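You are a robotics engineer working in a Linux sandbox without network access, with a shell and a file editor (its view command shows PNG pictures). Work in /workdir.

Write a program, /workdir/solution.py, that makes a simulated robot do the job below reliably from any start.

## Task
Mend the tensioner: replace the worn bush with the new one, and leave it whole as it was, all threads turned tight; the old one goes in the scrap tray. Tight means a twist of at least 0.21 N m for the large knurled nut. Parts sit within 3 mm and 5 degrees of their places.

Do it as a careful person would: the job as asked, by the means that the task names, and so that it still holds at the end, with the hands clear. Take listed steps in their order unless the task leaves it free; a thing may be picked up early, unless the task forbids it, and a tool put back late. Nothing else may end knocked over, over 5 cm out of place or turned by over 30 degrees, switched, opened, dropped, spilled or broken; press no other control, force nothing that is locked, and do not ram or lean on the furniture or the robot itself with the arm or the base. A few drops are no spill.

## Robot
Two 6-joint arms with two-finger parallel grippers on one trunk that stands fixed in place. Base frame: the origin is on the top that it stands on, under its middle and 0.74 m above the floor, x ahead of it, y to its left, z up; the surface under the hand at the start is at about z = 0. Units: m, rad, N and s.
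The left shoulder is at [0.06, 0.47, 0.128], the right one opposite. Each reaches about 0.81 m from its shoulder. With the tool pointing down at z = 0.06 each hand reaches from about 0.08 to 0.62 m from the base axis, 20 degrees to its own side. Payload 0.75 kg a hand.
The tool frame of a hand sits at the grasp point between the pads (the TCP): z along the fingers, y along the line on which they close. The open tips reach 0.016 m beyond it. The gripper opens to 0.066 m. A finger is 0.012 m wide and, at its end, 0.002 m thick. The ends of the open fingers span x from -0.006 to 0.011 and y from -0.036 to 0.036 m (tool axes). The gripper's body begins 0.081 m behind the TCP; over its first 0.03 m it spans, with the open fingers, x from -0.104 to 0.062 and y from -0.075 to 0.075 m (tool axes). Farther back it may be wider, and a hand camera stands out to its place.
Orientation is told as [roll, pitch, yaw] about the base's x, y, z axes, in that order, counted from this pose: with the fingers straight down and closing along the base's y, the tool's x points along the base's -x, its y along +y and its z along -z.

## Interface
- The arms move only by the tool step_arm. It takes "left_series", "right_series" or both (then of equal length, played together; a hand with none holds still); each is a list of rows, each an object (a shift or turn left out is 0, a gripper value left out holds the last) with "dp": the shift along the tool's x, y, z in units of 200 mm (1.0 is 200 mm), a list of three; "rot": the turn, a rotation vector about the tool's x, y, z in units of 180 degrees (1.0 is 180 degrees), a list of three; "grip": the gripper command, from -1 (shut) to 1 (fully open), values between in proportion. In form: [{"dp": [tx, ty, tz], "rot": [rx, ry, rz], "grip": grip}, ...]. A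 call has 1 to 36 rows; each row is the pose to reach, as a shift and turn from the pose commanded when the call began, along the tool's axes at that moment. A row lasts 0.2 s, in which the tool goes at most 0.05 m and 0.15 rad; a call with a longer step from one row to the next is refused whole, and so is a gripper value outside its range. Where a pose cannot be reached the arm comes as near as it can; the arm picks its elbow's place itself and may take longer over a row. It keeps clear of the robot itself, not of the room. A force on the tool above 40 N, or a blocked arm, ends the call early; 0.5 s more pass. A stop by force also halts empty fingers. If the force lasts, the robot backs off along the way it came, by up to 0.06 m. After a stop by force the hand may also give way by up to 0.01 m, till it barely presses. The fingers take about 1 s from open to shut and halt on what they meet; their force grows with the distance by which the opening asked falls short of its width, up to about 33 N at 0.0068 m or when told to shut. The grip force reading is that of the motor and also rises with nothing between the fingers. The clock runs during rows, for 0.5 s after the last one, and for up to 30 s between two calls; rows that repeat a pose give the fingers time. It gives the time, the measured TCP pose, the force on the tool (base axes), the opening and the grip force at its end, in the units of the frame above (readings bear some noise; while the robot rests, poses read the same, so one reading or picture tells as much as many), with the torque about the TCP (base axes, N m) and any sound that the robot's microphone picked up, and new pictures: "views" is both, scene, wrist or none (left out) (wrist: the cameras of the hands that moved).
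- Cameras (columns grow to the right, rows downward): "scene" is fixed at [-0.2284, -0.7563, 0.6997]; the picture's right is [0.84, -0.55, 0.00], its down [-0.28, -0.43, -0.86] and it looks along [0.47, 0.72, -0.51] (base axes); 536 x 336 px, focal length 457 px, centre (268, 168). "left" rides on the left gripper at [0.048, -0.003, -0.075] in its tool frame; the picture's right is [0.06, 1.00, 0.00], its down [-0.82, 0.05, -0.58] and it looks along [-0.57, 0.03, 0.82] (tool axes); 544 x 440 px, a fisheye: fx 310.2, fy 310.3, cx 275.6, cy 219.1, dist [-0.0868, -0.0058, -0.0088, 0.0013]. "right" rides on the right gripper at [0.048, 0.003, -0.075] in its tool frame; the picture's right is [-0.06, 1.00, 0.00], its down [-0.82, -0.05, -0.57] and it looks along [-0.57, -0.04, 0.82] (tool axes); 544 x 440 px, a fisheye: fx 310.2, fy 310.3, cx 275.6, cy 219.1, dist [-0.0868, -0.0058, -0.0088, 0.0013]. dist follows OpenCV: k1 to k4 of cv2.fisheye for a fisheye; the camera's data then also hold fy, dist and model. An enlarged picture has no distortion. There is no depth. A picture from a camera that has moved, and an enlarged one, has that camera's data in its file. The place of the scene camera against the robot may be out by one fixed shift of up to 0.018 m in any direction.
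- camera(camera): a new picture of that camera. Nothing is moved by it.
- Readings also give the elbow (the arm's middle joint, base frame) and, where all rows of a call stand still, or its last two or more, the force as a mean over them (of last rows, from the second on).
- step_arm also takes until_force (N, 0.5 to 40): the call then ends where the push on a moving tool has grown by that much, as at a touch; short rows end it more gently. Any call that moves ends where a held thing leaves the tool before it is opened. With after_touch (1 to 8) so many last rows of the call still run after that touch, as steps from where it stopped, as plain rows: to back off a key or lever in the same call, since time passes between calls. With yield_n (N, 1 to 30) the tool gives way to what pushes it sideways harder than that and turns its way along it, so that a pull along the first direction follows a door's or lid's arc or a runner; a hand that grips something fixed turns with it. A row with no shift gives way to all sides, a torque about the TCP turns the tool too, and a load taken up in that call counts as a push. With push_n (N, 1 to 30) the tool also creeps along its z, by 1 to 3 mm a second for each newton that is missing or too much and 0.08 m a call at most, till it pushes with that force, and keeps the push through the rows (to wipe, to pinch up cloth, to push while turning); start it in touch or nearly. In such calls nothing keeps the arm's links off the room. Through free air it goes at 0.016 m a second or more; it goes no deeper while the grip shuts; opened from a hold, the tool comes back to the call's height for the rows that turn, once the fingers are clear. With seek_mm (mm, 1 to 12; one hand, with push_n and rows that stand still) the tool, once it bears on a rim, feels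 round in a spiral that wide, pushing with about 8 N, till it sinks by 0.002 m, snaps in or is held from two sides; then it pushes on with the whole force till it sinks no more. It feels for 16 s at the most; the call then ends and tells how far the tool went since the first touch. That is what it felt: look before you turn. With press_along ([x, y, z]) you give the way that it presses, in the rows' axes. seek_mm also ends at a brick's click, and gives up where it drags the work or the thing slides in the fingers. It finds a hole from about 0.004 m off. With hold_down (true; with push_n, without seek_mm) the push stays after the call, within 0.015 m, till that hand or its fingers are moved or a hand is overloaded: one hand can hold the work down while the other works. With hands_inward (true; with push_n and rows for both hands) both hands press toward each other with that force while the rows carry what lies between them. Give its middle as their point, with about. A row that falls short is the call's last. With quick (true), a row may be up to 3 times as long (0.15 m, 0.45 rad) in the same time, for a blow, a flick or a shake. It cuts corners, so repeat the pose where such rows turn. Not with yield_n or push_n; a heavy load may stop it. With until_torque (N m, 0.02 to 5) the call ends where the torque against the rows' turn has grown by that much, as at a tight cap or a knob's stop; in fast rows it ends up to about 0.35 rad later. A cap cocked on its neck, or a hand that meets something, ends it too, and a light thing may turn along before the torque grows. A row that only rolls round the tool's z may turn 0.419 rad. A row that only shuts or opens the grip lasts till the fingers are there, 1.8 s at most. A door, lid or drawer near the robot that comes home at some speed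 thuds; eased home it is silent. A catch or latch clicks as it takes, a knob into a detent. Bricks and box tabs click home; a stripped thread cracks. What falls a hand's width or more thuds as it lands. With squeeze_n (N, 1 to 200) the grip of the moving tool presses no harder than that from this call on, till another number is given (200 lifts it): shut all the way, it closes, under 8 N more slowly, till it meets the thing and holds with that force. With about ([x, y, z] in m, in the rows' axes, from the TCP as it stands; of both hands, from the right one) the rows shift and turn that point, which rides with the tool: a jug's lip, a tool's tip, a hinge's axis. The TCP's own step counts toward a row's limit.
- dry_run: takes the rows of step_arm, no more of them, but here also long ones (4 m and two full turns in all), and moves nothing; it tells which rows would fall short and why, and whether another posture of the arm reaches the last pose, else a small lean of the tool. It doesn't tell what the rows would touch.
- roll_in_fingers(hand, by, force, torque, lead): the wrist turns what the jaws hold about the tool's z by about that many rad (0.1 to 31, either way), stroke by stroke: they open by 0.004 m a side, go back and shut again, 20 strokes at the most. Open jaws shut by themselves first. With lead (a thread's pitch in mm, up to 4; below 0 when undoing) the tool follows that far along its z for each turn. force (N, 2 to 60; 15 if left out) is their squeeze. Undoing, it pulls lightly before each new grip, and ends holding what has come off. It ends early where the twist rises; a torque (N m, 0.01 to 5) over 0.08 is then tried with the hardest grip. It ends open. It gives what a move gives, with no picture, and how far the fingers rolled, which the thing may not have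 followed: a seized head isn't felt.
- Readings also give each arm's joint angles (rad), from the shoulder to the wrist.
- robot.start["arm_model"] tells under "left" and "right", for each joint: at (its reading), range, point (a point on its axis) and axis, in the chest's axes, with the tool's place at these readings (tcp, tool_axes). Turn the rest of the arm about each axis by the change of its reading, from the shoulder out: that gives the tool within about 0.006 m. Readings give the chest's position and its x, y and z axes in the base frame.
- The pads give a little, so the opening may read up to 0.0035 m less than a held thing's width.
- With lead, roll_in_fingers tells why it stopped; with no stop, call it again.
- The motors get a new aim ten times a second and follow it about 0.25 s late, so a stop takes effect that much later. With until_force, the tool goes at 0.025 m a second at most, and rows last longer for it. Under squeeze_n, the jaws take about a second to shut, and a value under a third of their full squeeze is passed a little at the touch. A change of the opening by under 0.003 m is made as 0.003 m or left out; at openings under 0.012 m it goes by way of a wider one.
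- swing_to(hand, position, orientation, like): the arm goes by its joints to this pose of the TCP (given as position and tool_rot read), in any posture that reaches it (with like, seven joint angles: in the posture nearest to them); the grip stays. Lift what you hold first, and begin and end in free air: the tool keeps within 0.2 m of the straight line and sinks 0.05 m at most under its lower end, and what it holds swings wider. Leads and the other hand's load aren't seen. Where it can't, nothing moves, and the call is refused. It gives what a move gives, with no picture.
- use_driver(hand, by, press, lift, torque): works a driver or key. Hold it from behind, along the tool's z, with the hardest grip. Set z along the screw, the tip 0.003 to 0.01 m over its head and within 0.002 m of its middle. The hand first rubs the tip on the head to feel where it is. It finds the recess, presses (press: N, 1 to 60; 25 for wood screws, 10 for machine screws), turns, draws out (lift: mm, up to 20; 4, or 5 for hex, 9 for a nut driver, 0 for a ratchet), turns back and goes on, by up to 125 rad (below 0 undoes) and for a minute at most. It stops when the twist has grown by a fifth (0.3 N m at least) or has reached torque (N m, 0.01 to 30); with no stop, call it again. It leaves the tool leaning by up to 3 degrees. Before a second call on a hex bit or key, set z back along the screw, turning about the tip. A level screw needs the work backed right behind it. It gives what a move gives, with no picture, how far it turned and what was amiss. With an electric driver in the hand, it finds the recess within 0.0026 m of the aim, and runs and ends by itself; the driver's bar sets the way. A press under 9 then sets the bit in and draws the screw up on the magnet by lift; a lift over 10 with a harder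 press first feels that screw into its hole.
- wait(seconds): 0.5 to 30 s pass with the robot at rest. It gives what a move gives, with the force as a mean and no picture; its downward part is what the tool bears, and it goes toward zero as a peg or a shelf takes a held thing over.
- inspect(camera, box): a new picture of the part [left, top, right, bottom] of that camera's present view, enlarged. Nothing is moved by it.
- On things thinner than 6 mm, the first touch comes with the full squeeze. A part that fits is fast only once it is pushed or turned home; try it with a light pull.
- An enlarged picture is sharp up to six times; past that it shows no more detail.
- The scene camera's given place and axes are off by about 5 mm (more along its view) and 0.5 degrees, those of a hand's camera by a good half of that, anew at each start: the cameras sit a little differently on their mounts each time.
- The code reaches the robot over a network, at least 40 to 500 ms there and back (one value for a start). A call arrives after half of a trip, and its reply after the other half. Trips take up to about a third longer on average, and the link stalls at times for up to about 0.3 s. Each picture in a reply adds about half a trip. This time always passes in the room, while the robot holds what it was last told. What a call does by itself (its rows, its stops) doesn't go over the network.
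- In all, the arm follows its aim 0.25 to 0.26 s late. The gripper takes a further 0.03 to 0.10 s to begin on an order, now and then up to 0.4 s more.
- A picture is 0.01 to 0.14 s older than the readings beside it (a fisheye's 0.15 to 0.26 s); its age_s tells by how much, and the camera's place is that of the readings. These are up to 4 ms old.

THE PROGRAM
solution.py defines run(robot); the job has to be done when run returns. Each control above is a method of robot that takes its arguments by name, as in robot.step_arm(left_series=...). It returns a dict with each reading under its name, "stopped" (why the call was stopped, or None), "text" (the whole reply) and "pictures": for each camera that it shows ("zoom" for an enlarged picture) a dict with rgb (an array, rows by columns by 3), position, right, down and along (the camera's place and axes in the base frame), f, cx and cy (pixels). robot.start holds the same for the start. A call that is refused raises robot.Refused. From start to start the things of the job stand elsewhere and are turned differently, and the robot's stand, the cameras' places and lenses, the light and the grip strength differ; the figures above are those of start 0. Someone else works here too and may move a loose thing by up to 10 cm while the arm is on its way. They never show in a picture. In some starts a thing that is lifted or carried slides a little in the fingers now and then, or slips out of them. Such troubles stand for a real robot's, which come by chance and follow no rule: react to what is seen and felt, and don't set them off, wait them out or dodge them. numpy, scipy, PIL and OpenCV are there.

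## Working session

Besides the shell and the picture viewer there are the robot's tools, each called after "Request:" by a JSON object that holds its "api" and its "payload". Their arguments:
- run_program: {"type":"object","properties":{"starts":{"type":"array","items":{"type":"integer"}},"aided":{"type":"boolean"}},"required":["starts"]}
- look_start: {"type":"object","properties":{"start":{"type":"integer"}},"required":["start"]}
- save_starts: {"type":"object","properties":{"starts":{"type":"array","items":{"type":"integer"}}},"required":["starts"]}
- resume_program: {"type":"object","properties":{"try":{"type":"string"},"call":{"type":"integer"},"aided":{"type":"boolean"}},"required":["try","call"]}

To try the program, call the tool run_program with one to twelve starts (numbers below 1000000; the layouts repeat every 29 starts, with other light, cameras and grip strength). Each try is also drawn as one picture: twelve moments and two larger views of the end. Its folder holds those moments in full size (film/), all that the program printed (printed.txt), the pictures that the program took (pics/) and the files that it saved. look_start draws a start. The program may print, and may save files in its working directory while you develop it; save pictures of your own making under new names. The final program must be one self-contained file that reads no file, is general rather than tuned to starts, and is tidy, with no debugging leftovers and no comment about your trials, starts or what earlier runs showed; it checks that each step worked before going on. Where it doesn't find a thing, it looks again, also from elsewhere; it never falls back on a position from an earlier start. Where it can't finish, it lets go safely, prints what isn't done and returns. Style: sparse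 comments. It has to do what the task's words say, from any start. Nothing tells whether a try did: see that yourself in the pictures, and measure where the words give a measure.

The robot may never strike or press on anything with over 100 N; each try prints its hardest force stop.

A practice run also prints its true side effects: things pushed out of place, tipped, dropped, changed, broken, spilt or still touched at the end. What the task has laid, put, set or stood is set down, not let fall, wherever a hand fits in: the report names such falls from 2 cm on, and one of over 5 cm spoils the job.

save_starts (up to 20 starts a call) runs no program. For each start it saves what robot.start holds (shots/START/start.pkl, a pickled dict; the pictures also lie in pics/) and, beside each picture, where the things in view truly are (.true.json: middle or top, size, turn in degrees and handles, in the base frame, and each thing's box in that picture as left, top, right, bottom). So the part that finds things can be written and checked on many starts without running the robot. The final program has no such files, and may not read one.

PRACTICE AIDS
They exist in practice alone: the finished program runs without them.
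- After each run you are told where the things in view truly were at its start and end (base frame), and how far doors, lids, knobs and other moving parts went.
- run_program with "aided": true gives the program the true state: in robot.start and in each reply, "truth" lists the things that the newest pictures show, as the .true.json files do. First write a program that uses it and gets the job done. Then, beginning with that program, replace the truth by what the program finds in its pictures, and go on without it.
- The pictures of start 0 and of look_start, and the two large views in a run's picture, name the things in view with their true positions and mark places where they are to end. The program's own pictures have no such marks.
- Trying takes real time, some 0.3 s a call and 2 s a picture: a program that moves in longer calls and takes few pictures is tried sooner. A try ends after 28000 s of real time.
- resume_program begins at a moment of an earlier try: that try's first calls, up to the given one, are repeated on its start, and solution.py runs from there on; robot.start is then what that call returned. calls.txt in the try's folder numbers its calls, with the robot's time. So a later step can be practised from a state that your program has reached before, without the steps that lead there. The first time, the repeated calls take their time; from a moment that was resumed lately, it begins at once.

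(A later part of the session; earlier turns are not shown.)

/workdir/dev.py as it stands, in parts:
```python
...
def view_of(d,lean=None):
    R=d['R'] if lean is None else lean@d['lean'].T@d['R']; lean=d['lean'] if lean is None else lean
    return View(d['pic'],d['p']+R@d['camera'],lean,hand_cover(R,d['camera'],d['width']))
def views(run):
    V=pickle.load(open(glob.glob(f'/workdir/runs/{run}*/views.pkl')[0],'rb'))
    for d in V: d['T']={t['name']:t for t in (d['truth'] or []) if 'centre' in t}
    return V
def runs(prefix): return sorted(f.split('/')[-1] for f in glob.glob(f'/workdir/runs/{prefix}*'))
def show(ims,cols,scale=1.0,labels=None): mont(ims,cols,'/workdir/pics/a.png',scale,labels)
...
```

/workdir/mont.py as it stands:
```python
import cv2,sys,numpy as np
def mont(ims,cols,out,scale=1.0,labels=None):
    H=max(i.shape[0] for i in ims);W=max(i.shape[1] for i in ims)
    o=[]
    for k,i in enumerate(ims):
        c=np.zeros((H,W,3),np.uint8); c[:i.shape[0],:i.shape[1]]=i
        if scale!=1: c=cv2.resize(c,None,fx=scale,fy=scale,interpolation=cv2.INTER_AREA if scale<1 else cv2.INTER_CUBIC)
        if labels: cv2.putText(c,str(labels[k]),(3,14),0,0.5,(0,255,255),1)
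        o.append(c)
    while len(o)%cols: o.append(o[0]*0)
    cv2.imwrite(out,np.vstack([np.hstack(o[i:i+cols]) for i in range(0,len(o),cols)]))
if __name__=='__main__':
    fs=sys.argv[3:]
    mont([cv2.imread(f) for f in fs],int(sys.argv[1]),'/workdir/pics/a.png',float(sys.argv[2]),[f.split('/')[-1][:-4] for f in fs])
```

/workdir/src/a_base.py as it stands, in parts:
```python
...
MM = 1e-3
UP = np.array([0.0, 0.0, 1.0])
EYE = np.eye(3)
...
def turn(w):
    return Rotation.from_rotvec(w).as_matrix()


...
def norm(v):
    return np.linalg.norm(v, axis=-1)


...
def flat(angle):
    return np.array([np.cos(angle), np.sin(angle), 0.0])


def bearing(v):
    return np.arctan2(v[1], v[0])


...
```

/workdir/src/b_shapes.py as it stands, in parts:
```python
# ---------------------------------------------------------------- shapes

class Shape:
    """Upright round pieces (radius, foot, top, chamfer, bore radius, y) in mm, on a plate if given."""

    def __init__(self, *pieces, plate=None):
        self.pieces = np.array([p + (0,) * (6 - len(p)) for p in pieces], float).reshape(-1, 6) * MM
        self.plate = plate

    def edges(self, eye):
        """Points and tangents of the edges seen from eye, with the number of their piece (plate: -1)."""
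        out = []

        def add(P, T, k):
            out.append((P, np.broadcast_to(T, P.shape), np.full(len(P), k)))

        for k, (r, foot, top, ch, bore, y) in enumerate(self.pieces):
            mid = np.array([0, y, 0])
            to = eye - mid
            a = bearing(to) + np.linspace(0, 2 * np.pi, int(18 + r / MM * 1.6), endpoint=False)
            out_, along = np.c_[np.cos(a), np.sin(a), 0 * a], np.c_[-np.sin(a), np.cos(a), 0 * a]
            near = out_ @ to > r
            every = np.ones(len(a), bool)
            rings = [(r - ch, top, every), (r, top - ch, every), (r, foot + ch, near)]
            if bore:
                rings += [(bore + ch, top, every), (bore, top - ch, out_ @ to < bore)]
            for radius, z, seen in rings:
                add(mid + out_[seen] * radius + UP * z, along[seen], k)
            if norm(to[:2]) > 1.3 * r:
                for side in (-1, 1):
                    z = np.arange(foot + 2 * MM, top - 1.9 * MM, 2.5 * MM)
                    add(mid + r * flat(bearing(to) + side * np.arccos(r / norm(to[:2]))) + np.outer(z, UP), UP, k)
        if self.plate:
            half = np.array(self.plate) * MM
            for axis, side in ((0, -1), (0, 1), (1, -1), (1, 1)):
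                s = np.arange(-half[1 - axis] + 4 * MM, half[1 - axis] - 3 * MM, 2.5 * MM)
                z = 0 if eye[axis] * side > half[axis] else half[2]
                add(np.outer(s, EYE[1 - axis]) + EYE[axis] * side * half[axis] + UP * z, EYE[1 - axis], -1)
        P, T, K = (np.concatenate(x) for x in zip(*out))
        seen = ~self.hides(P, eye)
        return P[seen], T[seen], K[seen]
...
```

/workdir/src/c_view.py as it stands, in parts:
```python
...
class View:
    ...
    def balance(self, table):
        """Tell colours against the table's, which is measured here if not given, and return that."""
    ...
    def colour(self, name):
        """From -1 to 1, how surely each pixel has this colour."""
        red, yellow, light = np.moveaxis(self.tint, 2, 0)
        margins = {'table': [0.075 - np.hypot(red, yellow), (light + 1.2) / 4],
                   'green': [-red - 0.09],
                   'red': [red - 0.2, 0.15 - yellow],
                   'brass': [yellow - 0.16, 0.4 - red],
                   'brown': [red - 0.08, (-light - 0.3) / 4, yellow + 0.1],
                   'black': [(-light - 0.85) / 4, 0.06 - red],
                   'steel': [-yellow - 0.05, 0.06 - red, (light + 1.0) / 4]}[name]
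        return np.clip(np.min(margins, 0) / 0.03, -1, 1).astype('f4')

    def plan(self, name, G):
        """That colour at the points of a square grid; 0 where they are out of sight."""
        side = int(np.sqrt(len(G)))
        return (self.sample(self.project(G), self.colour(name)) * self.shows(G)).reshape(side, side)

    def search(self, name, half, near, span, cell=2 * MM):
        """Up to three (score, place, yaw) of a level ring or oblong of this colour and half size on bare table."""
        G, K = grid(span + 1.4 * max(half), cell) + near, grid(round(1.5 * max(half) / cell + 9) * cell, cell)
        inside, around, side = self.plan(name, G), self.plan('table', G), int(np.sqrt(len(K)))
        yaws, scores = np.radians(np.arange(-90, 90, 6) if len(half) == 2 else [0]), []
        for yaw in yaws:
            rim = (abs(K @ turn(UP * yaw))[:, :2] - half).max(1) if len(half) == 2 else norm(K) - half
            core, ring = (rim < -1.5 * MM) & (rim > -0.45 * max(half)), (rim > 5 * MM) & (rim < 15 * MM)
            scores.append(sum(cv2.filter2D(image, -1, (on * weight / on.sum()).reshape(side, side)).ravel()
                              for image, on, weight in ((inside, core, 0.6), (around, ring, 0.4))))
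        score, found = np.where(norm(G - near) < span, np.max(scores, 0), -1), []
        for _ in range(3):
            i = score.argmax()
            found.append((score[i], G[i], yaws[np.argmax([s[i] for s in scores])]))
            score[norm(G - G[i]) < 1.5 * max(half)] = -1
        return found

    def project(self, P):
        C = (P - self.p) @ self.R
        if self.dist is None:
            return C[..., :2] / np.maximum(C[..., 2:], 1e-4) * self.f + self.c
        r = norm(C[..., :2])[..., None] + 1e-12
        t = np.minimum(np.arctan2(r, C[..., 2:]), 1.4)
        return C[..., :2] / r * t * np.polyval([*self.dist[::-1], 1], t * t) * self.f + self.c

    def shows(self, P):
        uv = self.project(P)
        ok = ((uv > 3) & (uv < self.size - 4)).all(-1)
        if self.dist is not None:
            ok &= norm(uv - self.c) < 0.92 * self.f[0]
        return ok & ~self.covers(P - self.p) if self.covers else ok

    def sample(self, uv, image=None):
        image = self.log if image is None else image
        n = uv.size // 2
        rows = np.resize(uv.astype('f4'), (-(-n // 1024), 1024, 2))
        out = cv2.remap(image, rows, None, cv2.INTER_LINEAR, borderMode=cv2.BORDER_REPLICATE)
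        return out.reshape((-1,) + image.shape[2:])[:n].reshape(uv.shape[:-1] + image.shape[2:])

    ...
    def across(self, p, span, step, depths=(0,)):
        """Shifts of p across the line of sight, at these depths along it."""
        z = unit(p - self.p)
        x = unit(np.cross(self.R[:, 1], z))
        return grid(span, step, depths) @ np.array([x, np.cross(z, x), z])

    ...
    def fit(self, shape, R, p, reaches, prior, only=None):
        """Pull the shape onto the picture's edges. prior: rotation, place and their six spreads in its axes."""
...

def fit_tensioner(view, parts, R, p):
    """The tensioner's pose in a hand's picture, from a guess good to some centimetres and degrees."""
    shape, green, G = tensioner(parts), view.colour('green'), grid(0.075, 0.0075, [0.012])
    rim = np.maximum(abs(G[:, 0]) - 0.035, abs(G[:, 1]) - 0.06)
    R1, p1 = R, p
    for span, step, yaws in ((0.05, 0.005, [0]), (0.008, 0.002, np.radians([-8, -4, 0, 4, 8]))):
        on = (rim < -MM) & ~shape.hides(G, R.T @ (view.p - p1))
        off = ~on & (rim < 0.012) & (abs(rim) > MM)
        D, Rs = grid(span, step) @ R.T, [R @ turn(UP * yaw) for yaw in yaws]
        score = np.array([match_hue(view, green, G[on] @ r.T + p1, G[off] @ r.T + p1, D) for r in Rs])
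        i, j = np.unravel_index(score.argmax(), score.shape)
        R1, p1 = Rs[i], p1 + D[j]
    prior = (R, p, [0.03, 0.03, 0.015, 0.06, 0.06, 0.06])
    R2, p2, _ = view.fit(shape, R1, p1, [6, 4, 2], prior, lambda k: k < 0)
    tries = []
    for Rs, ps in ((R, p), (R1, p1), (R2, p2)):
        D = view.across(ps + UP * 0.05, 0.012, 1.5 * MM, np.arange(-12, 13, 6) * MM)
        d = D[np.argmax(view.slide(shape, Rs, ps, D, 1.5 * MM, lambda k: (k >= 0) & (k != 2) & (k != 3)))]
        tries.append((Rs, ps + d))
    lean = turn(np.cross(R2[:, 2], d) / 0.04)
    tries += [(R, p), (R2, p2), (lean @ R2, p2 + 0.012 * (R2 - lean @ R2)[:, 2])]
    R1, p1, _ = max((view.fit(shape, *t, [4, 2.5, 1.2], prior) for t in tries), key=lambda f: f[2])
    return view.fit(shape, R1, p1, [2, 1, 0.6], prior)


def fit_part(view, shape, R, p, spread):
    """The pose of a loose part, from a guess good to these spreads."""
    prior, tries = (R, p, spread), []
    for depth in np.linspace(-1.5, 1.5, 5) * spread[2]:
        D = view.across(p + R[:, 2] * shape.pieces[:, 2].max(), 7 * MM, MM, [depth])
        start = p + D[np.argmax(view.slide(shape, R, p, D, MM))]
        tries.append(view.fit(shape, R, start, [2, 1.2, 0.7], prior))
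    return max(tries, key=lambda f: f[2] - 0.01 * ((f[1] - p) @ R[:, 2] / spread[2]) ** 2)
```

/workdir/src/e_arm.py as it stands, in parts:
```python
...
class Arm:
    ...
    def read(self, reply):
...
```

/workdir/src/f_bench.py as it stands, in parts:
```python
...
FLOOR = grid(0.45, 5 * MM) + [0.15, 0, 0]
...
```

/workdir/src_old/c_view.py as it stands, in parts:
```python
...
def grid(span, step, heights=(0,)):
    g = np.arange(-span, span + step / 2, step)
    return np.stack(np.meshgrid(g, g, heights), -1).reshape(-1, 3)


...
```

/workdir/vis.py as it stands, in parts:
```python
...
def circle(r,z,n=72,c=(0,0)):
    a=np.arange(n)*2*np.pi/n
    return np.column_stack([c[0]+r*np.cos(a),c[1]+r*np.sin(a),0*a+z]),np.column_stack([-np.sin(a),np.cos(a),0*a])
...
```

View /workdir/start0/pics/000_scene.png

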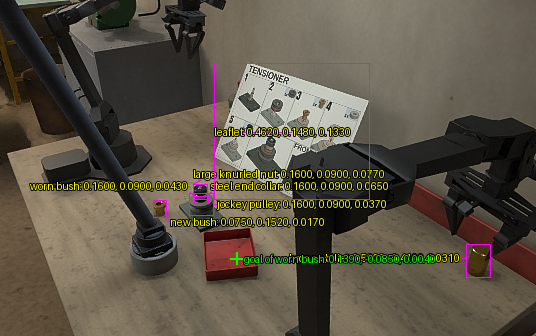

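```bash
cd /workdir; ls runs | tail -20; ls runs/027_start35 runs/027_start35/film; tail -n 120 runs/027_start35/dbg.txt | cut -c1-170
```

```text
022_start14
023_start14
024_start14
025_start32
025_start33
025_start34
025_start35
025_start40
025_start41
025_start42
025_start50
025_start52
025_start53
025_start54
025_start57
026_start43
027_start14
027_start35
027_start47
027_start58
runs/027_start35:
base.pkl
calls.txt
dbg.txt
film
film.png
log.pkl
pics
printed.txt
solution.py
states.pkl
views.pkl

runs/027_start35/film:
00_0s.png
01_27s.png
02_56s.png
03_81s.png
04_104s.png
05_129s.png
06_169s.png
07_213s.png
08_268s.png
09_332s.png
10_435s.png
11_519s.png
 set [ 0.13 -0.03 -0.  ] l #257 t356 p[131.3 -31.7  86.7] w48.0 F[ 0.3 -2.8 -4.9] T[-0.2   0.04  0.05]
   P v40 0.55 d [ 0.32 -1.96 -3.29] [0.21 0.03 0.  ]
 goto True [ 0.34 -1.01 -1.99] l #260 t358 p[131.7 -32.7 128. ] w48.0 F[-0.3 -1.2 -5.3] T[-0.19  0.04 -0.01]
   P v41 0.55 d [-0.51 -0.78  6.5 ] [0.46 0.04 0.  ]
   P v43 0.05 d [-0.1   3.34 -0.15] [ 0.15  0.03 -0.  ]
 goto True [ 0.5  -0.38 -2.43] r #267 t369 p[140.4 -40.  127.6] w54.0 F[-0.7  0.9 -5.9] T[ 0.26 -0.02  0.01]
   T 0 0.56 d [ 1.02 -1.62  0.39] [-0.05 -0.47 -1.88]
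 survey [array([0.2 , 0.04, 0.  ]), array([ 0.24,  0.03, -0.01])] [array([ 1.7 , -2.03,  0.02]), array([ 0.76, -3.81, -0.02])] [ 0.22  0.22 -0.  ] (array([ 0.35, -0.04, -
   P v45 0.56 d [-0.99  0.65  6.52] [ 0.84  0.05 -0.  ]
   P v46 0.51 d [ 0.72  0.47 -0.13] [-0.53  0.35 -0.  ]
   P v47 0.52 d [0.44 0.36 1.06] [-0.01 -0.39 -0.  ]
 close worn bush True r #282 t390 p[170.4 -74.1  46.2] w30.9 F[1.2 3.7 0.2] T[ 0.18 -0.11  0.02]
 goto True [ 0.46 -0.26 -2.79] r #283 t392 p[170.9 -74.4  63.4] w30.9 F[ 0.8  1.5 -7.2] T[ 0.27 -0.01 -0.03]
   P v48 0.58 d [ 0.57 -0.57  0.54] [ 0.01 -0.15 -0.  ]
  held [ 2.86 -0.57 43.22] [ 0.31 -0.01 -0.  ] [('n bush', [0.169, -0.07, 0.034], 110.0, 0)]
   P v51 0.55 d [-0.03  0.06 -0.05] [-0.06  0.15  0.  ]
  held [ 2.89 -0.51 43.27] [ 0.37  0.14 -0.  ] [('n bush', [0.354, -0.051, 0.113], 89.0, 2)]
    s-4 f-0 [ 0.31  0.64 -2.45] foot13.7 [1.2 1.9 2. ] 0.0
    s-4 f-0 [ 0.61  1.33 -5.09] foot11.1 [2.7 3.4 7.6] 0.06
    s-4 f-0 [ 1.03  2.07 -5.15] foot11.0 [ 3.4  2.9 10.3] 0.03
    s-4 f-2 [ 1.19  2.26 -4.9 ] foot11.3 [ 3.2  4.7 13.4] 0.08
 set [ 0.35 -0.06 -0.  ] r #298 t407 p[355.6 -50.5  95.5] w47.9 F[ 4.9  7.2 -1.9] T[-0.04  0.08  0.01]
===== fit_bush call 300 t 411.7
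   P v52 0.54 d [-0.44 -2.12 -4.37] [-0.54  0.18 -0.  ]
   P v53 0.56 d [ 0.31 -0.01  0.13] [0.16 0.46 0.  ]
   P v54 0.63 d [0.86 1.62 3.91] [-0.31 -0.37 -0.  ]
 goto True [ 0.05 -1.44  2.06] l #309 t420 p[208.  232.1  43.8] w54.0 F[ 4.4 -6.3 -2.7] T[ 0.13  0.04 -0.07]
 close new bush True l #310 t422 p[207.  231.6  43.8] w31.1 F[ 3.3 -2.9 -1. ] T[-0.08  0.01  0.01]
   P v55 0.58 d [-0.01  0.29  0.64] [ 0.1 -0.6  0. ]
  held [ 3.55  0.29 43.34] [-0.09 -0.11 -0.  ] [('w bush', [0.21, 0.237, 0.037], -76.0, 2)]
   P v56 0.59 d [0.   0.07 0.2 ] [ 0.17 -0.24  0.  ]
  held [ 3.54  0.36 43.15] [-0.26 -0.34 -0.  ] [('w bush', [0.208, 0.038, 0.123], -89.0, 3)]
   T 0 0.55 d [-2.9   1.06  1.58] [ 0.1  -1.15  0.51]
   T 0 0.53 d [0.75 0.1  0.39] [-0.03  0.39 -0.06]
   P v59 0.61 d [-0.11  0.   -0.05] [ 0.17  0.23 -0.  ]
  held [ 3.66  0.36 43.2 ] [-0.44 -0.11 -0.  ] [('w bush', [0.208, 0.04, 0.085], -89.0, 3)]
   T 0 0.56 d [ 1.13  0.46 -1.09] [ 0.06 -0.76  1.05]
    s-3 f-0 [-0.12  0.11 -3.74] foot59.3 [ 0.6 -3.7  1.7] -0.03
    s-3 f-0 [ 0.13 -0.43 -5.32] foot57.7 [-0.7  1.9  0.5] -0.03
    s-3 f-0 [ 0.34 -0.73 -5.53] foot57.5 [-0.1  1.   3. ] -0.03
    s-3 f-2 [ 1.97 -1.04 -7.12] foot55.9 [ 0.7 -1.1  2.7] 0.03
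    s-3 f-2 [  1.95  -1.36 -10.05] foot53.0 [ 0.8 -1.2  2.4] 0.01
    s-3 f-0 [ 0.35  0.42 -3.64] foot49.3 [ 1.2 -2.9  2.6] -0.04
    s-3 f-0 [ 0.53  0.23 -4.94] foot48.0 [-0.8  1.9  4.4] 0.01
    s-3 f-4 [ 0.7  -0.02 -5.61] foot47.3 [ 0.2 -0.3 11. ] -0.03
    s-3 f-8 [ 0.88  0.32 -6.31] foot46.6 [-0.3  1.6 17.6] 0.03
    s-3 f-11 [ 0.81 -0.01 -6.48] foot46.4 [-2.5  7.5 18.5] 0.02
    s-3 f-15 [ 1.11 -0.16 -7.62] foot45.3 [-0.1  2.1 22.1] 0.0
    s-3 f-19 [  1.11  -0.13 -10.77] foot42.2 [-1.3  4.4 20.4] -0.07
    s-3 f-19 [  1.61  -0.29 -13.25] foot39.7 [ 0.7 -0.3 23. ] -0.06
    s-3 f-19 [  1.76  -0.52 -15.45] foot37.5 [ 0.2  0.4 21.9] -0.09
    s-3 f-19 [  1.89  -0.78 -17.97] foot34.9 [ 0.3  0.2 23.6] -0.08
    s-3 f-19 [  2.51   0.52 -28.53] foot24.4 [-0.1 -0.3 14.5] -0.05
    s-2 f-16 [  3.19   0.61 -30.85] foot22.1 [ 3.  -4.8 18. ] -0.08
 goto True [ 1.19 -1.61  0.87] l #347 t459 p[203.2  38.5 126.9] w48.0 F[ 0.8 -0.9 -4.5] T[-0.2  -0.08 -0.02]
===== fit_collar call 347 t 459.2
   P v61 0.62 d [-3.54 -1.08 -1.89] [-1.41  0.12  0.  ]
 goto True [ 0.61 -0.58 -2.38] l #351 t464 p[ 77.5 185.4  64.7] w54.0 F[ 0.1 -0.4  2.7] T[ 0.21 -0.04 -0.05]
   P v62 0.57 d [ 0.87  0.04 -0.36] [0.53 0.18 0.  ]
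   P v63 0.46 d [ 2.62 -0.32  0.42] [0.17 0.13 0.  ]
 close collar True l #358 t470 p[ 86.3 187.   16.8] w28.8 F[-1.2  4.8  0.2] T[0.15 0.09 0.07]
   P v64 0.59 d [0.44 0.24 0.03] [-0.07  0.58  0.  ]
  held [ 1.32  0.24 17.55] [ 0.06  0.43 -0.  ] [('collar', [0.092, 0.186, 0.026], -104.0, 0)]
   P v65 0.66 d [-0.04  0.02  0.18] [-0.07  0.29  0.  ]
  held [ 1.37  0.26 17.37] [ 0.13  0.72 -0.  ] [('collar', [0.206, 0.04, 0.114], -90.0, 1)]
   T 1 0.51 d [ 1.17 -0.34 -0.55] [ 0.41  4.4  -0.67]
   P v67 0.68 d [-0.24 -0.03  0.07] [-0.06  0.35  0.  ]
  held [ 1.6   0.23 17.3 ] [ 0.19  1.06 -0.  ] [('collar', [0.21, 0.039, 0.098], -90.0, 4)]
   T 1 0.53 d [ 0.87 -1.37  0.21] [0.78 0.29 0.18]
    s-3 f-0 [ 0.11 -0.2  -3.23] foot87.3 [ 0.2 -1.7  3.9] -0.01
    s-3 f-0 [-0.1   0.41 -5.66] foot84.9 [ 2.6 -4.   8.4] -0.06
    s-3 f-0 [ 0.16 -0.43 -5.8 ] foot84.8 [ 0.5 -0.8 10.6] -0.04
    s-3 f-2 [ 0.18 -0.45 -6.08] foot84.5 [ 0.2  0.5 10.9] -0.04
    s-3 f-4 [ 0.28 -0.65 -6.23] foot84.3 [ 1.3  0.2 13.6] -0.03
    s4 f0 [-0.15  0.5   2.85] foot87.2 [ 0.8  0.4 -4.7] 0.04
    s4 f0 [-0.18  0.53  3.81] foot88.2 [ 1.9 -3.  -5.3] 0.07
    s3 f2 [-0.76  1.93  6.3 ] foot90.7 [ 0.5 -1.3 -5.8] 0.03
   P v69 0.65 d [ 0.02  0.05 -0.  ] [-0.06  1.99  0.  ]
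  held [ 1.59  0.28 17.3 ] [ 0.25  3.06 -0.  ] [('collar', [0.212, 0.039, 0.096], -89.0, 6)]
   T 1 0.54 d [-0.33  0.13 -0.51] [-0.28 -0.09 -0.14]
    s-3 f-0 [ 0.14  0.26 -1.83] foot88.0 [-0.3  3.2  1.1] 0.03
    s-3 f-0 [ 0.15  0.33 -4.14] foot85.7 [-0.4  0.4  2.5] 0.02
    s-3 f-0 [-0.79  0.83 -7.07] foot82.8 [ 0.4 -2.6  2.7] -0.05
    s-3 f-0 [-0.57  0.56 -9.26] foot80.6 [-0.9 -2.1  3.5] -0.01
    s-4 f-0 [ 0.13 -0.04 -2.61] foot77.9 [ 0.3 -1.2  2.7] -0.01
    s-4 f-0 [ 0.02 -0.08 -5.35] foot75.2 [ 0.4 -0.9  3.6] -0.02
    s-4 f-0 [ 0.04  0.05 -8.08] foot72.5 [ 0.9 -0.8  2.5] 0.02
    s-4 f-0 [ -0.08   0.09 -10.6 ] foot70.0 [ 0.8 -1.9  6. ] 0.0
    s-4 f-0 [  0.02  -0.11 -10.66] foot69.9 [-0.7  3.5  8.1] -0.01
    s-4 f-2 [  0.15  -0.53 -11.58] foot69.0 [ 0.2 -0.9 12.4] -0.04
    s-4 f-4 [  0.26  -0.55 -12.19] foot68.4 [-1.2  1.3 14.4] -0.02
    s-4 f-6 [  0.26  -0.7  -13.04] foot67.5 [-0.1  0.  14.8] -0.04
===== start_nut call 396 t 508.0
   T 2 0.49 d [ 9.38 -3.46  5.06] [ 1.01 -3.38 -1.19]
 survey [array([0.2 , 0.03, 0.01]), array([ 0.24,  0.03, -0.01])] [array([-0.35, -1.73,  0.11]), array([ 0.76, -3.81, -0.02])] None (array([ 0.35, -0.06, -0.  ]), np.floa
 goto False [215.12 -56.68  76.75] l #404 t519 p[-23.6  44.5 217.7] w53.9 F[ -3.1 -13.7   3.8] T[ 0.26 -0.08  0.1 ]
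Traceback (most recent call last):
  File "solution.py", line 1160, in run
    try: steps(J,'look_round','take_off_nut','take_off_collar','take_out_bush','scrap_bush','fit_bush','fit_collar','start_nut')
         ~~~~~^^^^^^^^^^^^^^^^^^^^^^^^^^^^^^^^^^^^^^^^^^^^^^^^^^^^^^^^^^^^^^^^^^^^^^^^^^^^^^^^^^^^^^^^^^^^^^^^^^^^^^^^^^^^^^^^^^
  File "solution.py", line 1155, in steps
    RB.states[RB.n]=dump(J); dbg('=====',n,'call',RB.n,'t',RB.last['time_s']); getattr(J,n)()
                                                                               ~~~~~~~~~~~~^^
  File "solution.py", line 1086, in start_nut
    self.fetch(part)
    ~~~~~~~~~~^^^^^^
  File "solution.py", line 1016, in fetch
    if self.pick(arm, part, 0.0 if to is None else self.tilt_for(arm, part.place, to)):
       ~~~~~~~~~^^^^^^^^^^^^^^^^^^^^^^^^^^^^^^^^^^^^^^^^^^^^^^^^^^^^^^^^^^^^^^^^^^^^^^
  File "solution.py", line 783, in pick
    self.travel(arm, part.grasp(np.r_[planned[:2], 0], R) + UP * (0.125 - part.grip_height), R)
    ~~~~~~~~~~~^^^^^^^^^^^^^^^^^^^^^^^^^^^^^^^^^^^^^^^^^^^^^^^^^^^^^^^^^^^^^^^^^^^^^^^^^^^^^^^^
  File "solution.py", line 655, in travel
    self.expect(arm, arm.goto(p, R), 'the %s arm did not get where it was sent' % arm.side)
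    ~~~~~~~~~~~^^^^^^^^^^^^^^^^^^^^^^^^^^^^^^^^^^^^^^^^^^^^^^^^^^^^^^^^^^^^^^^^^^^^^^^^^^^^
  File "solution.py", line 661, in expect
    raise Failed(complaint)
<run_path>.Failed: the left arm did not get where it was sent

SAVE 404
```

```bash
cd /workdir; for r in 027_start14 027_start35 027_start47 027_start58; do echo $r; grep -B1 "  held" runs/$r/dbg.txt | grep -v "^--" | paste - - | sed 's/  */ /g' | cut -c1-170 | head -14; done; cat t4.py; cat tru.py; cat t3.py
```

```text
027_start14
 P v4 0.55 d [0.37 0.1 0.69] [ 0.08 0.39 -0. ]	 held [ 0.55 0.1 17.21] [0.01 0.46 0. ] [('ed nut', [0.259, 0.091, 0.111], -89.0, 0)]
027_start35
 P v4 0.53 d [ 0.05 -0.05 0.62] [-0.03 0.37 0. ]	 held [ 0.52 -0.05 15.84] [ 0.03 0.22 -0. ] [('ed nut', [0.21, 0.04, 0.111], -90.0, 0)]
 P v6 0.51 d [-0.29 0.24 0.18] [ 0.02 0.05 -0. ]	 held [ 0.81 0.19 15.66] [0.01 0.27 0. ] [('ed nut', [0.171, 0.166, 0.112], 115.0, 1)]
 P v10 0.70 d [-0.2 0.19 0.18] [ 0. 0.11 -0. ]	 held [ 2.56 0.19 18.51] [-0.07 0.09 -0. ] [('collar', [0.209, 0.046, 0.109], -90.0, 1)]
 P v12 0.66 d [-0. 0.06 -0.06] [-0. -0.38 0. ]	 held [ 2.56 0.25 18.57] [-0.07 -0.29 0. ] [('collar', [0.094, 0.192, 0.114], -104.0, 2)]
 P v19 0.53 d [ 0.1 -0.04 0.03] [-0.31 0.25 0. ]	 held [ 4.32 -0.04 40.65] [ 0.36 4.45 -0.01] [('w bush', [0.153, -0.077, 0.032], -100.0, 1)]
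 P v21 0.63 d [ 0.1 -0.01 -0.07] [-0.18 0.09 0. ]	 held [ 4.23 -0.05 40.72] [ 0.54 4.54 -0.02] [('w bush', [0.121, 0.095, 0.124], -101.0, 1)]
 P v26 0.62 d [-0.03 0.24 0.32] [ 0.15 0.48 -0. ]	 held [ 1.75 0.24 41.67] [-0.05 0.71 0. ] [('w bush', [0.115, 0.095, 0.036], -102.0, 0)]
 P v28 0.62 d [0.19 0.09 0.2 ] [ 0.12 -0.12 0. ]	 held [ 1.56 0.33 41.48] [-0.16 0.59 0. ] [('w bush', [0.213, 0.238, 0.122], -76.0, 1)]
 P v37 0.29 d [-0.03 0.15 -1.41] [-0.04 -0.35 -0. ]	 held [ 2.27 0. 41.11] [-0.15 -0.01 -0. ] [('n bush', [0.211, 0.037, 0.118], -90.0, 5)]
 P v39 0.35 d [ 1.44 -0.03 -2.6 ] [-0.04 -2.23 -0. ]	 held [ 0.83 -0.02 43.71] [-0.11 -2.25 0. ] [('n bush', [0.134, -0.033, 0.116], 116.0, 7)]
 P v48 0.58 d [ 0.57 -0.57 0.54] [ 0.01 -0.15 -0. ]	 held [ 2.86 -0.57 43.22] [ 0.31 -0.01 -0. ] [('n bush', [0.169, -0.07, 0.034], 110.0, 0)]
 P v51 0.55 d [-0.03 0.06 -0.05] [-0.06 0.15 0. ]	 held [ 2.89 -0.51 43.27] [ 0.37 0.14 -0. ] [('n bush', [0.354, -0.051, 0.113], 89.0, 2)]
 P v55 0.58 d [-0.01 0.29 0.64] [ 0.1 -0.6 0. ]	 held [ 3.55 0.29 43.34] [-0.09 -0.11 -0. ] [('w bush', [0.21, 0.237, 0.037], -76.0, 2)]
 P v56 0.59 d [0. 0.07 0.2 ] [ 0.17 -0.24 0. ]	 held [ 3.54 0.36 43.15] [-0.26 -0.34 -0. ] [('w bush', [0.208, 0.038, 0.123], -89.0, 3)]
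027_start47
 P v4 0.57 d [-0.33 0.12 0.6 ] [ 0.03 0.43 -0. ]	 held [ 0.47 0.12 18.19] [-0.17 0.55 -0. ] [('ed nut', [0.26, 0.087, 0.113], -88.0, 1)]
 P v6 0.52 d [-0.07 -0.19 0.07] [ 0.01 0.01 -0. ]	 held [ 0.54 -0.07 18.12] [-0.18 0.56 -0. ] [('ed nut', [0.2, 0.204, 0.114], 118.0, 1)]
 P v10 0.69 d [ 0.18 -0.14 0.15] [ 0.01 0.24 -0. ]	 held [ 1.97 -0.14 17.74] [-0.01 0.22 0. ] [('collar', [0.26, 0.091, 0.107], -90.0, 0)]
 P v12 0.61 d [ 0.04 0.04 -0.11] [ 0. -0.16 0. ]	 held [ 1.93 -0.1 17.84] [-0.02 0.06 0. ] [('collar', [0.275, 0.241, 0.11], -74.0, 1)]
027_start58
 P v4 0.56 d [-0.52 0.26 0.91] [-0.08 0.07 0. ]	 held [ 0.37 0.26 15.74] [ 0.07 0.49 -0. ] [('ed nut', [0.159, 0.092, 0.112], -91.0, 0)]
 P v6 0.52 d [-0.7 -0.15 -2.22] [ 0.04 0.85 -0. ]	 held [ 1.09 0.11 17.96] [0.03 1.34 0. ] [('ed nut', [0.134, 0.224, 0.11], 104.0, 1)]
 P v10 0.70 d [0.32 0.14 0.12] [-0.02 0.3 0. ]	 held [ 2.28 0.14 18.86] [-0.1 0.57 -0. ] [('collar', [0.16, 0.091, 0.107], -90.0, 0)]
 P v12 0.62 d [ 0.12 0.01 -0.02] [ 0.01 -0.08 0. ]	 held [ 2.16 0.14 18.88] [-0.11 0.49 -0. ] [('collar', [0.056, 0.249, 0.111], -106.0, 1)]
from dev import *
from tru import truths
class Rb: pass
rb=Rb(); rb.start=pickle.load(open('shots/14/start.pkl','rb')); J=Job(rb)
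extra={0:([.139,-.085],-115),11:([.01,-.254],-75),13:([.021,-.157],-87)}
for s in range(29):
    T=truths(s); c=np.r_[T['jockey pulley']['centre'][:2],0]
    if 'scrap tray' in T: t,y=T['scrap tray']['centre'][:2],T['scrap tray']['yaw']
    elif s in extra: t,y=extra[s]
    else: continue
    J.right.site=c; J.tray=(np.r_[t,0],np.radians(y)); J.new.place=None
    B=J.obstacles(J.right); f=J.right.facing(c)
    sw=np.radians(np.arange(-60,61,10))
    g=[min(clearance(*J.holding(f+x,*at),OPEN,B) for at in[(0,0)])*1e3 for x in sw]
    g2=[min(clearance(*J.holding(f+x,*at),OPEN,B) for at in[(0,0),(0.03,0)])*1e3 for x in sw]
    if max(g2[2:-2])<28: print(s,c[:2],int(np.degrees(f)),np.round(g).astype(int),np.round(g2[2:-2]).astype(int))
for x in np.radians([-60,-40,40,60]):
  for c in([.16,.09,0],[.26,.09,0],[.11,-.01,0],[.31,.04,0]):
    J.right.site=c=np.array(c); p,R=J.holding(J.right.facing(c)+x); A=J.right
    q=A.posture(*J.holding(A.facing(c))); 
    for t in np.linspace(0,1,10): q=A.ik(*J.holding(A.facing(c)+x*t),q)
    print(int(np.degrees(x)),c[:2],q,norm(A.fk(q)[0]-p)<1e-4)
import json,glob
def truths(s):
    T={}
    for f in glob.glob(f'/workdir/shots/{s}/pics/*.true.json'):
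        d=json.load(open(f)); d=d if isinstance(d,list) else d['things']
        for t in d:
            if 'centre' in t: T[t['name']]=t
    return T
if __name__=='__main__':
  for s in range(29):
    T=truths(s); print(s,[ (n[:6],T[n]['centre'][:2],T[n]['yaw']) for n in ('jockey pulley','new bush','scrap tray','leaflet') if n in T])
from dev import *
MID=np.array([0.15,0,0])
for r in runs('025'):
    V=views(r); T={}
    for d in V: T|=d['T']
    g=lambda n:np.array(T[n]['centre'])*[1,1,0]
    out=r[-2:]; tab={}
    for d in V[:2]:
        v=view_of(d); tab[d['side']]=v.balance(None); t0=time.time(); out+=' |'+d['side'][0]
        for n,col,half,z,cell in(('jockey pulley','green',(0.035,0.06),0.012,4e-3),('new bush','brass',(0.016,),0.03,2e-3),('scrap tray','red',(0.065,0.055),0.022,5e-3)):
            F=v.search(col,half,MID+UP*z,0.4,cell)
            out+=' %s %.2f/%.2f e%d'%(col[0],F[0][0],F[1][0],norm((F[0][1]-g(n))[:2])*1e3)
            if col=='green':
                R,p,sc=fit_tensioner(v,3,turn(UP*F[0][2]),F[0][1]*[1,1,0]); out+=' fit%.2f'%sc
    print(out,'%.1fs'%(time.time()-t0))
```

```bash
cd /workdir; grep -n -i -B3 -A8 "STOP" runs/026_start43/dbg.txt | cut -c1-220 | head -40; python3 -c "
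import pickle
L=pickle.load(open('runs/026_start43/log.pkl','rb'))
for i,(n,k,r) in enumerate(L):
    if r.get('stopped'):
        for j in (i-1,i,i+1):
            n,k,r=L[j]; print(j,n,r.get('stopped'),r.get('left_gripper_width'),r.get('right_gripper_width'),r.get('time_s'),[a for a in r if 'sound' in a or 'heard' in a]); 
        print(L[i][2]['text'][:400])
"
```

```text
107-  held [ 0.85  0.22 40.46] [ 0.01 -1.88  0.  ] [('n bush', [0.26, 0.09, 0.121], -87.0, 3)]
108- goto True [ 0.27 -0.41 -2.85] r #168 t269 p[247.1  45.5  57.8] w66.0 F[ 3.3  8.6 -6.4] T[-0.2   0.12 -0.01]
109-===== scrap_bush call 172 t 277.1
110:STOP 173 stopped in row 19 (left hand): the held thing left the tool; the commanded pose is now the measured one
111- goto False [-0.01 -1.59  6.11] l #174 t285 p[135.1 -53.8 149.4] w0.0 F[-1.8  8.2 -1.5] T[ 0.06 -0.06  0.03]
172 step_arm None 0.0308 0.066 277.1 []
173 step_arm stopped in row 19 (left hand): the held thing left the tool; the commanded pose is now the measured one 0.0 0.066 282.0 ['heard']
174 step_arm None 0.0 0.066 284.8 []
time_s: 282.0
left_position: [0.1718, 0.002, 0.1592]
left_tool_rot: [0.023, -0.021, -0.595]
left_wrist_force: [-0.7, 3.5, -2.1]
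left_torque: [-0.17, -0.1, 0.02]
left_gripper_width: 0.0
left_grasp_force: 23.8
left_joint angles: [1.349, 0.44, 0.0, 1.183, -0.03, 1.52, 0.756]
left_elbow: [0.1001, 0.2929, 0.3739]
right_position: [0.2827, -0.3192, 0.3013]
right_tool_rot: [0.026, 0.007, 0.604]
right_wris
```

```bash
cd /workdir; rm -rf src_old; cp -r src src_old; python3 - <<'E'
import re
p='src/b_shapes.py'
open(p,'w').write('''# ---------------------------------------------------------------- shapes

class Shape:
    """Round pieces (radius, foot, top, chamfer, bore radius, y) in mm along z, on a plate if given.

    With slant the whole is tipped toward x and rests on z = 0, its first piece's middle over the origin.
    """

    def __init__(self, *pieces, plate=None, slant=0.0):
        self.pieces = np.array([p + (0,) * (6 - len(p)) for p in pieces], float) * MM
        self.plate, self.R = plate, turn([0, slant, 0])
        r, foot, top = self.pieces[:, :3].T
        middles, half = np.outer((foot + top) / 2, self.R[:, 2]), (top - foot) / 2
        sunk = half * abs(np.cos(slant)) + r * np.sin(slant) - middles[:, 2]
        self.shift = np.array([-middles[0, 0], 0, sunk.max() if slant else 0])
        self.middles, self.sizes = middles + self.shift, np.hypot(r, half)

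    def edges(self, eye):
        """Points and tangents of the edges seen from eye, with the number of their piece (plate: -1)."""
        eye, out = self.R.T @ (eye - self.shift), []

        def add(P, T, k):
            out.append((P, np.broadcast_to(T, P.shape), np.full(len(P), k)))

        for k, (r, foot, top, ch, bore, y) in enumerate(self.pieces):
            mid = np.array([0, y, 0])
            to = eye - mid
            a = bearing(to) + np.linspace(0, 2 * np.pi, int(18 + r / MM * 1.6), endpoint=False)
            outward, along = np.c_[np.cos(a), np.sin(a), 0 * a], np.c_[-np.sin(a), np.cos(a), 0 * a]
            toward = outward @ to
            for end, way in ((top, 1), (foot, -1)):
                shown = np.full(len(a), (eye[2] - end) * way > 0)
                rings = [(r, end - way * ch, shown | (toward > r)), (r - ch, end, shown | (toward > r) & (way > 0))]
                if bore:
                    rings += [(bore + ch, end, shown), (bore, end - way * ch, shown & (toward < bore))]
                for radius, z, seen in rings:
                    add(mid + outward[seen] * radius + UP * z, along[seen], k)
            if norm(to[:2]) > 1.3 * r:
                for side in (-1, 1):
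                    z = np.arange(foot + 2 * MM, top - 1.9 * MM, 2.5 * MM)
                    add(mid + r * flat(bearing(to) + side * np.arccos(r / norm(to[:2]))) + np.outer(z, UP), UP, k)
        if self.plate:
            half = np.array(self.plate) * MM
            for axis, side in ((0, -1), (0, 1), (1, -1), (1, 1)):
                s = np.arange(-half[1 - axis] + 4 * MM, half[1 - axis] - 3 * MM, 2.5 * MM)
                z = 0 if eye[axis] * side > half[axis] else half[2]
                add(np.outer(s, EYE[1 - axis]) + EYE[axis] * side * half[axis] + UP * z, EYE[1 - axis], -1)
        P, T, K = (np.concatenate(x) for x in zip(*out))
        seen = ~self.hides(P, eye, K)
        return P[seen] @ self.R.T + self.shift, T[seen] @ self.R.T, K[seen]

    def hides(self, P, eye, K=-1):
        hidden, D = np.zeros(len(P), bool), eye - P
        dz = np.where(abs(D[:, 2]) < 1e-6, 1e-6, D[:, 2])
        for k, (r, foot, top, ch, bore, y) in enumerate(self.pieces):
            Q = P[:, :2] - [0, y]
            t0, t1 = np.sort([(foot + ch / 2 - P[:, 2]) / dz, (top - ch / 2 - P[:, 2]) / dz], axis=0)
            t0, t1 = np.maximum(t0, 0), np.minimum(t1, 1)
            t = np.clip(-(Q * D[:, :2]).sum(1) / (D[:, :2] ** 2 + 1e-12).sum(1), t0, t1)
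            in_bore = (K == k) & (norm(Q) < bore + ch / 2)
            hidden |= (t1 > t0) & (norm(Q + t[:, None] * D[:, :2]) < r - ch / 2) & ~in_bore
        return hidden


PLATE = (35, 60, 11.5)
BOLTS = [(5, 11.5, 17, 0.6, 2.2, y) for y in (-48, 48)]
SPINDLE = [(5, 59, 87, 1), (8, 24, 60, 1)]
PULLEY = [(29, 44, 50, 0.8, 11), (29, 24, 30, 0.8), (20, 30, 44, 0.8)]
BUSH = [(16, 24, 33, 0.8, 8.25), (11, 0, 24.5, 0.8, 8.25)]
COLLAR, NUT = [(15, 0, 10, 0.8, 5.5)], [(16, 0, 14, 1, 5)]
LYING, HEADLONG = np.radians(78), np.pi


def raised(pieces, level):
    return [(r, foot + level / MM, top + level / MM, *rest) for r, foot, top, *rest in pieces]


def tensioner(stack):
    """The tensioner with these parts on its spindle."""
    parts = [piece for part in stack for piece in raised(part.pieces, part.level)]
    return Shape(*SPINDLE, *BOLTS, *PULLEY, *parts, plate=PLATE)


''')
p='src/c_view.py'; s=open(p).read()
a=s.index("        margins = {'table'"); b=s.index("    def plan(")
s=s[:a]+'''        dark = np.maximum(-light, 0)
        shade = np.clip(2.6 * red + 3.6 * yellow, 0, dark + 0.1)
        table = np.minimum(0.065 - np.hypot(red - 0.13 * shade, yellow - 0.18 * shade), (1.05 - dark) / 4)
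        tray = np.minimum(red - 0.2, 0.15 - yellow)
        brass = np.minimum(yellow - 0.12 * dark - 0.14, 0.4 - red)
        dull = -np.max([table, tray, brass], 0)
        margin = {'table': table, 'green': -red - 0.09, 'red': tray, 'brass': brass,
                  'brown': np.minimum(dull, red + 0.02), 'grey': np.minimum(dull, 0.05 - red)}[name]
        return np.clip(margin / 0.03, -1, 1).astype('f4')

'''+s[b:]
s=s.replace("def search(self, name, half, near, span, cell=2 * MM):","def search(self, name, half, near, span, cell=2 * MM, where=None):")
s=s.replace("score, found = np.where(norm(G - near) < span, np.max(scores, 0), -1), []","score, found = np.where((norm(G - near) < span) & (where(G) if where else True), np.max(scores, 0), -1), []")
s=s.replace("def fit_tensioner(view, parts, R, p):","def fit_tensioner(view, shape, R, p):")
s=s.replace("shape, green, G = tensioner(parts), view.colour('green'), grid(0.075, 0.0075, [0.012])","green, G = view.colour('green'), grid(0.075, 0.0075, [0.012])")
s=s.replace("view.across(p + R[:, 2] * shape.pieces[:, 2].max(), 7 * MM, MM, [depth])","view.across(p + R @ shape.middles[0], 7 * MM, MM, [depth])")
open(p,'w').write(s+'\n\n')
E
cat > t5.py <<'E'
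from dev import *
ims=[]
for r in runs('025'):
    V=views(r); T={}
    for d in V: T|=d['T']
    bare=cov=False
    for d in V[:2]:
        v=view_of(d); v.balance(None); P=v.plan('table',FLOOR); bare=bare|(P>0); cov=cov|(P<0)
    cl=cv2.morphologyEx((cov&~bare).astype('u1'),cv2.MORPH_OPEN,np.ones((5,5),'u1'))
    im=np.zeros(bare.shape+(3,),'u1'); im[bare]=(150,150,150); im[cov&~bare]=(0,100,200); im[cl>0]=(0,0,255)
    for n,t in T.items():
        c=(np.array(t['centre'][:2])-[-.3,-.45])/5e-3; cv2.circle(im,(int(c[0]),int(c[1])),2,(0,255,0),-1)
    ims.append(cv2.resize(im[::-1],None,fx=1.6,fy=1.6,interpolation=cv2.INTER_NEAREST))
show(ims,4)
E
python3 t5.py
```

```text
(no output)
```

View /workdir/pics/a.png

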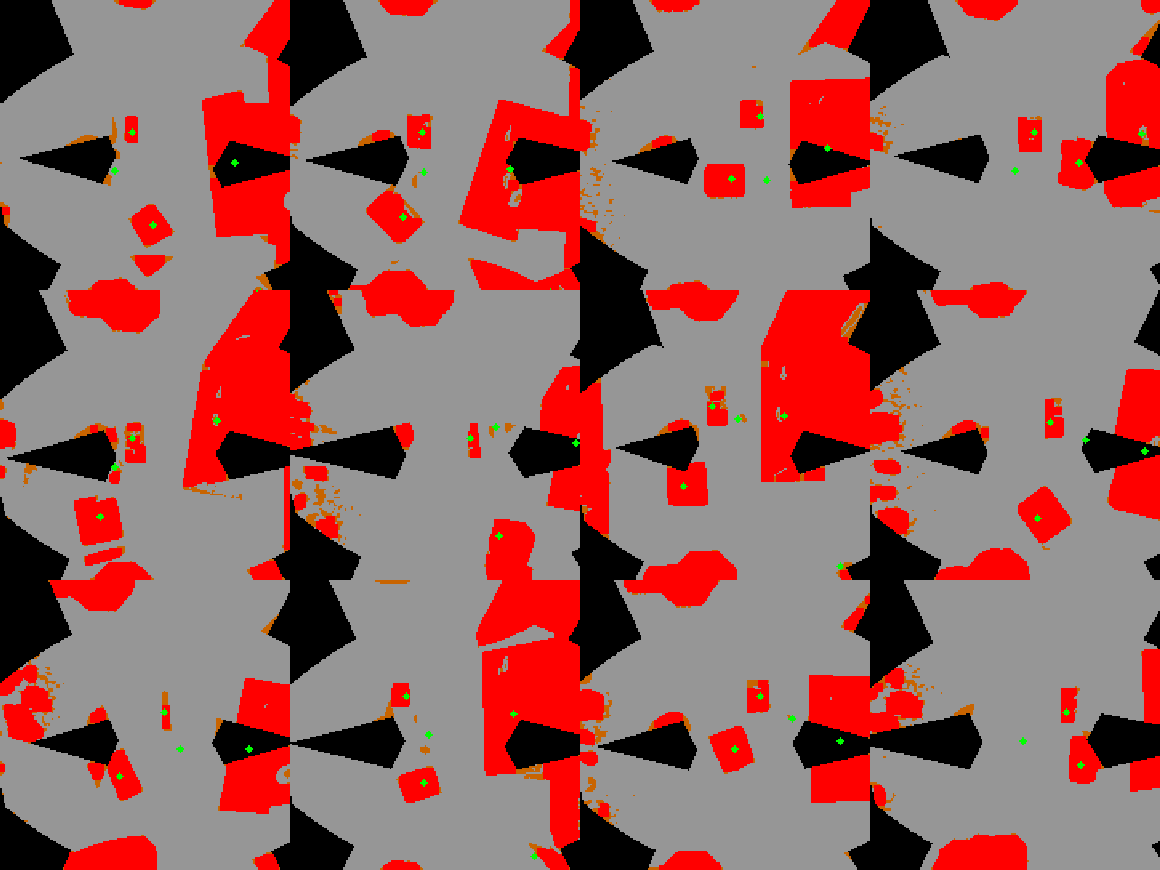

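```bash
cd /workdir; cat > t6.py <<'E'
from dev import *
from types import SimpleNamespace as NS
def mk(p,l): return NS(pieces=p,level=l)
def level(v,below,pieces,R,p,levels):
    R,p,s0=fit_tensioner(v,tensioner(below),R,p)
    prior=(R,p,[0.002]*3+[0.02]*3); out=[]
    for l in levels:
        sh=tensioner(below+[mk(pieces,l)])
        R1,p1,s=v.fit(sh,R,p,[1.5,0.8],prior)
        own=v.fit(sh,R1,p1,[0.8],(R1,p1,[1e-6]*6),lambda k:k>=len(sh.pieces)-len(pieces))[2]
        out.append((s,own))
    return s0,np.array(out)
for run in ('027_start35','027_start47','027_start58'):
  V=views(run)
  for i,d in enumerate(V):
    if d['side']!='left' or not d.get('fits'): continue
    sh,R,p,s,vp,vR=d['fits'][0]
    if not sh['plate'] or d['p'][2]>0.16: continue
    n=len(sh['pieces'])-7
    if n==0: continue
    v=view_of(d); v.p,v.R=vp,vR; v.balance(None if 0 else np.median(v.sample(v.project(FLOOR[v.shows(FLOOR)]),np.dstack([v.log[...,:2]-v.log[...,1:],v.log.mean(2)])),0))
    st=[mk(BUSH,.026),mk(COLLAR,.06),mk(NUT,.07)][:n]
    L=st[-1].level+np.arange(-3,13)*MM; t0=time.time()
    s0,o=level(v,st[:-1],st[-1].pieces,R,p,L)
    print(run[-2:],i,n,d['held'],'z%.0f s0 %.2f'%(d['p'][2]*1e3,s0),'all',o[:,0].argmax()-3,'%.2f'%o[:,0].max(),'own',o[:,1].argmax()-3,(o[:,1]*100).astype(int),'%.1fs'%(time.time()-t0))
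E
python3 t6.py
```

```text
35 2 3 None z146 s0 0.50 all -2 0.55 own 2 [56 58 58 57 57 59 37 30 30 30 30 30 29 27 25 23] 0.9s
35 3 3 None z111 s0 0.46 all 0 0.56 own 0 [30 56 59 59 59 56 49 48 26 26 23 21 18 17 15 15] 0.8s
35 8 2 None z137 s0 0.46 all -2 0.52 own -2 [50 53 51 49 46 47 46 47 47 46 44 32 29 32 31 29] 0.8s
35 9 2 None z99 s0 0.49 all -2 0.57 own -2 [57 62 61 54 49 44 38 39 38 34 30 25 26 24 27 27] 0.8s
35 34 1 None z143 s0 0.50 all 0 0.55 own 0 [53 58 62 62 61 59 55 46 33 31 30 30 28 27 25 25] 0.7s
35 35 1 None z106 s0 0.48 all 2 0.52 own 2 [36 39 52 55 55 55 49 40 31 26 26 24 23 21 20 19] 0.7s
35 36 1 None z84 s0 0.48 all 0 0.52 own 1 [34 33 49 61 61 56 47 30 26 23 19 19 19 18 17 19] 0.7s
35 66 1 collar z126 s0 0.38 all 10 0.39 own 11 [28 29 28 26 27 27 30 30 31 32 34 37 38 38 38 36] 0.7s
35 68 1 collar z111 s0 0.37 all 8 0.40 own 8 [23 24 25 26 25 23 27 29 30 34 39 40 38 36 31 30] 0.7s
35 70 1 collar z109 s0 0.37 all 8 0.39 own 8 [27 29 28 30 30 28 30 32 36 37 38 39 37 34 32 34] 0.7s
47 2 3 None z143 s0 0.51 all 2 0.58 own 2 [44 49 54 60 62 65 64 64 62 60 46 38 36 34 33 32] 0.8s
47 3 3 None z108 s0 0.45 all 1 0.54 own -1 [32 37 58 57 57 53 48 27 27 24 23 21 18 16 14 17] 0.8s
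47 8 2 None z139 s0 0.46 all 3 0.52 own 3 [44 46 46 44 43 49 50 50 49 45 41 39 38 36 35 36] 0.8s
47 9 2 None z98 s0 0.47 all -1 0.55 own -1 [49 58 60 58 52 41 41 40 37 32 30 29 26 23 24 27] 0.8s
58 2 3 None z142 s0 0.50 all 2 0.55 own 2 [47 53 54 59 59 61 59 36 33 30 27 27 27 26 24 22] 0.8s
58 3 3 None z111 s0 0.46 all 1 0.55 own -1 [31 48 60 60 59 53 47 40 26 23 21 18 16 15 15 16] 0.8s
58 8 2 None z137 s0 0.46 all -2 0.51 own -1 [48 48 49 48 49 49 48 47 45 43 43 42 41 31 31 31] 0.7s
58 9 2 None z102 s0 0.47 all -1 0.56 own -1 [53 59 61 59 55 44 41 42 40 34 34 33 32 23 27 29] 0.7s
```

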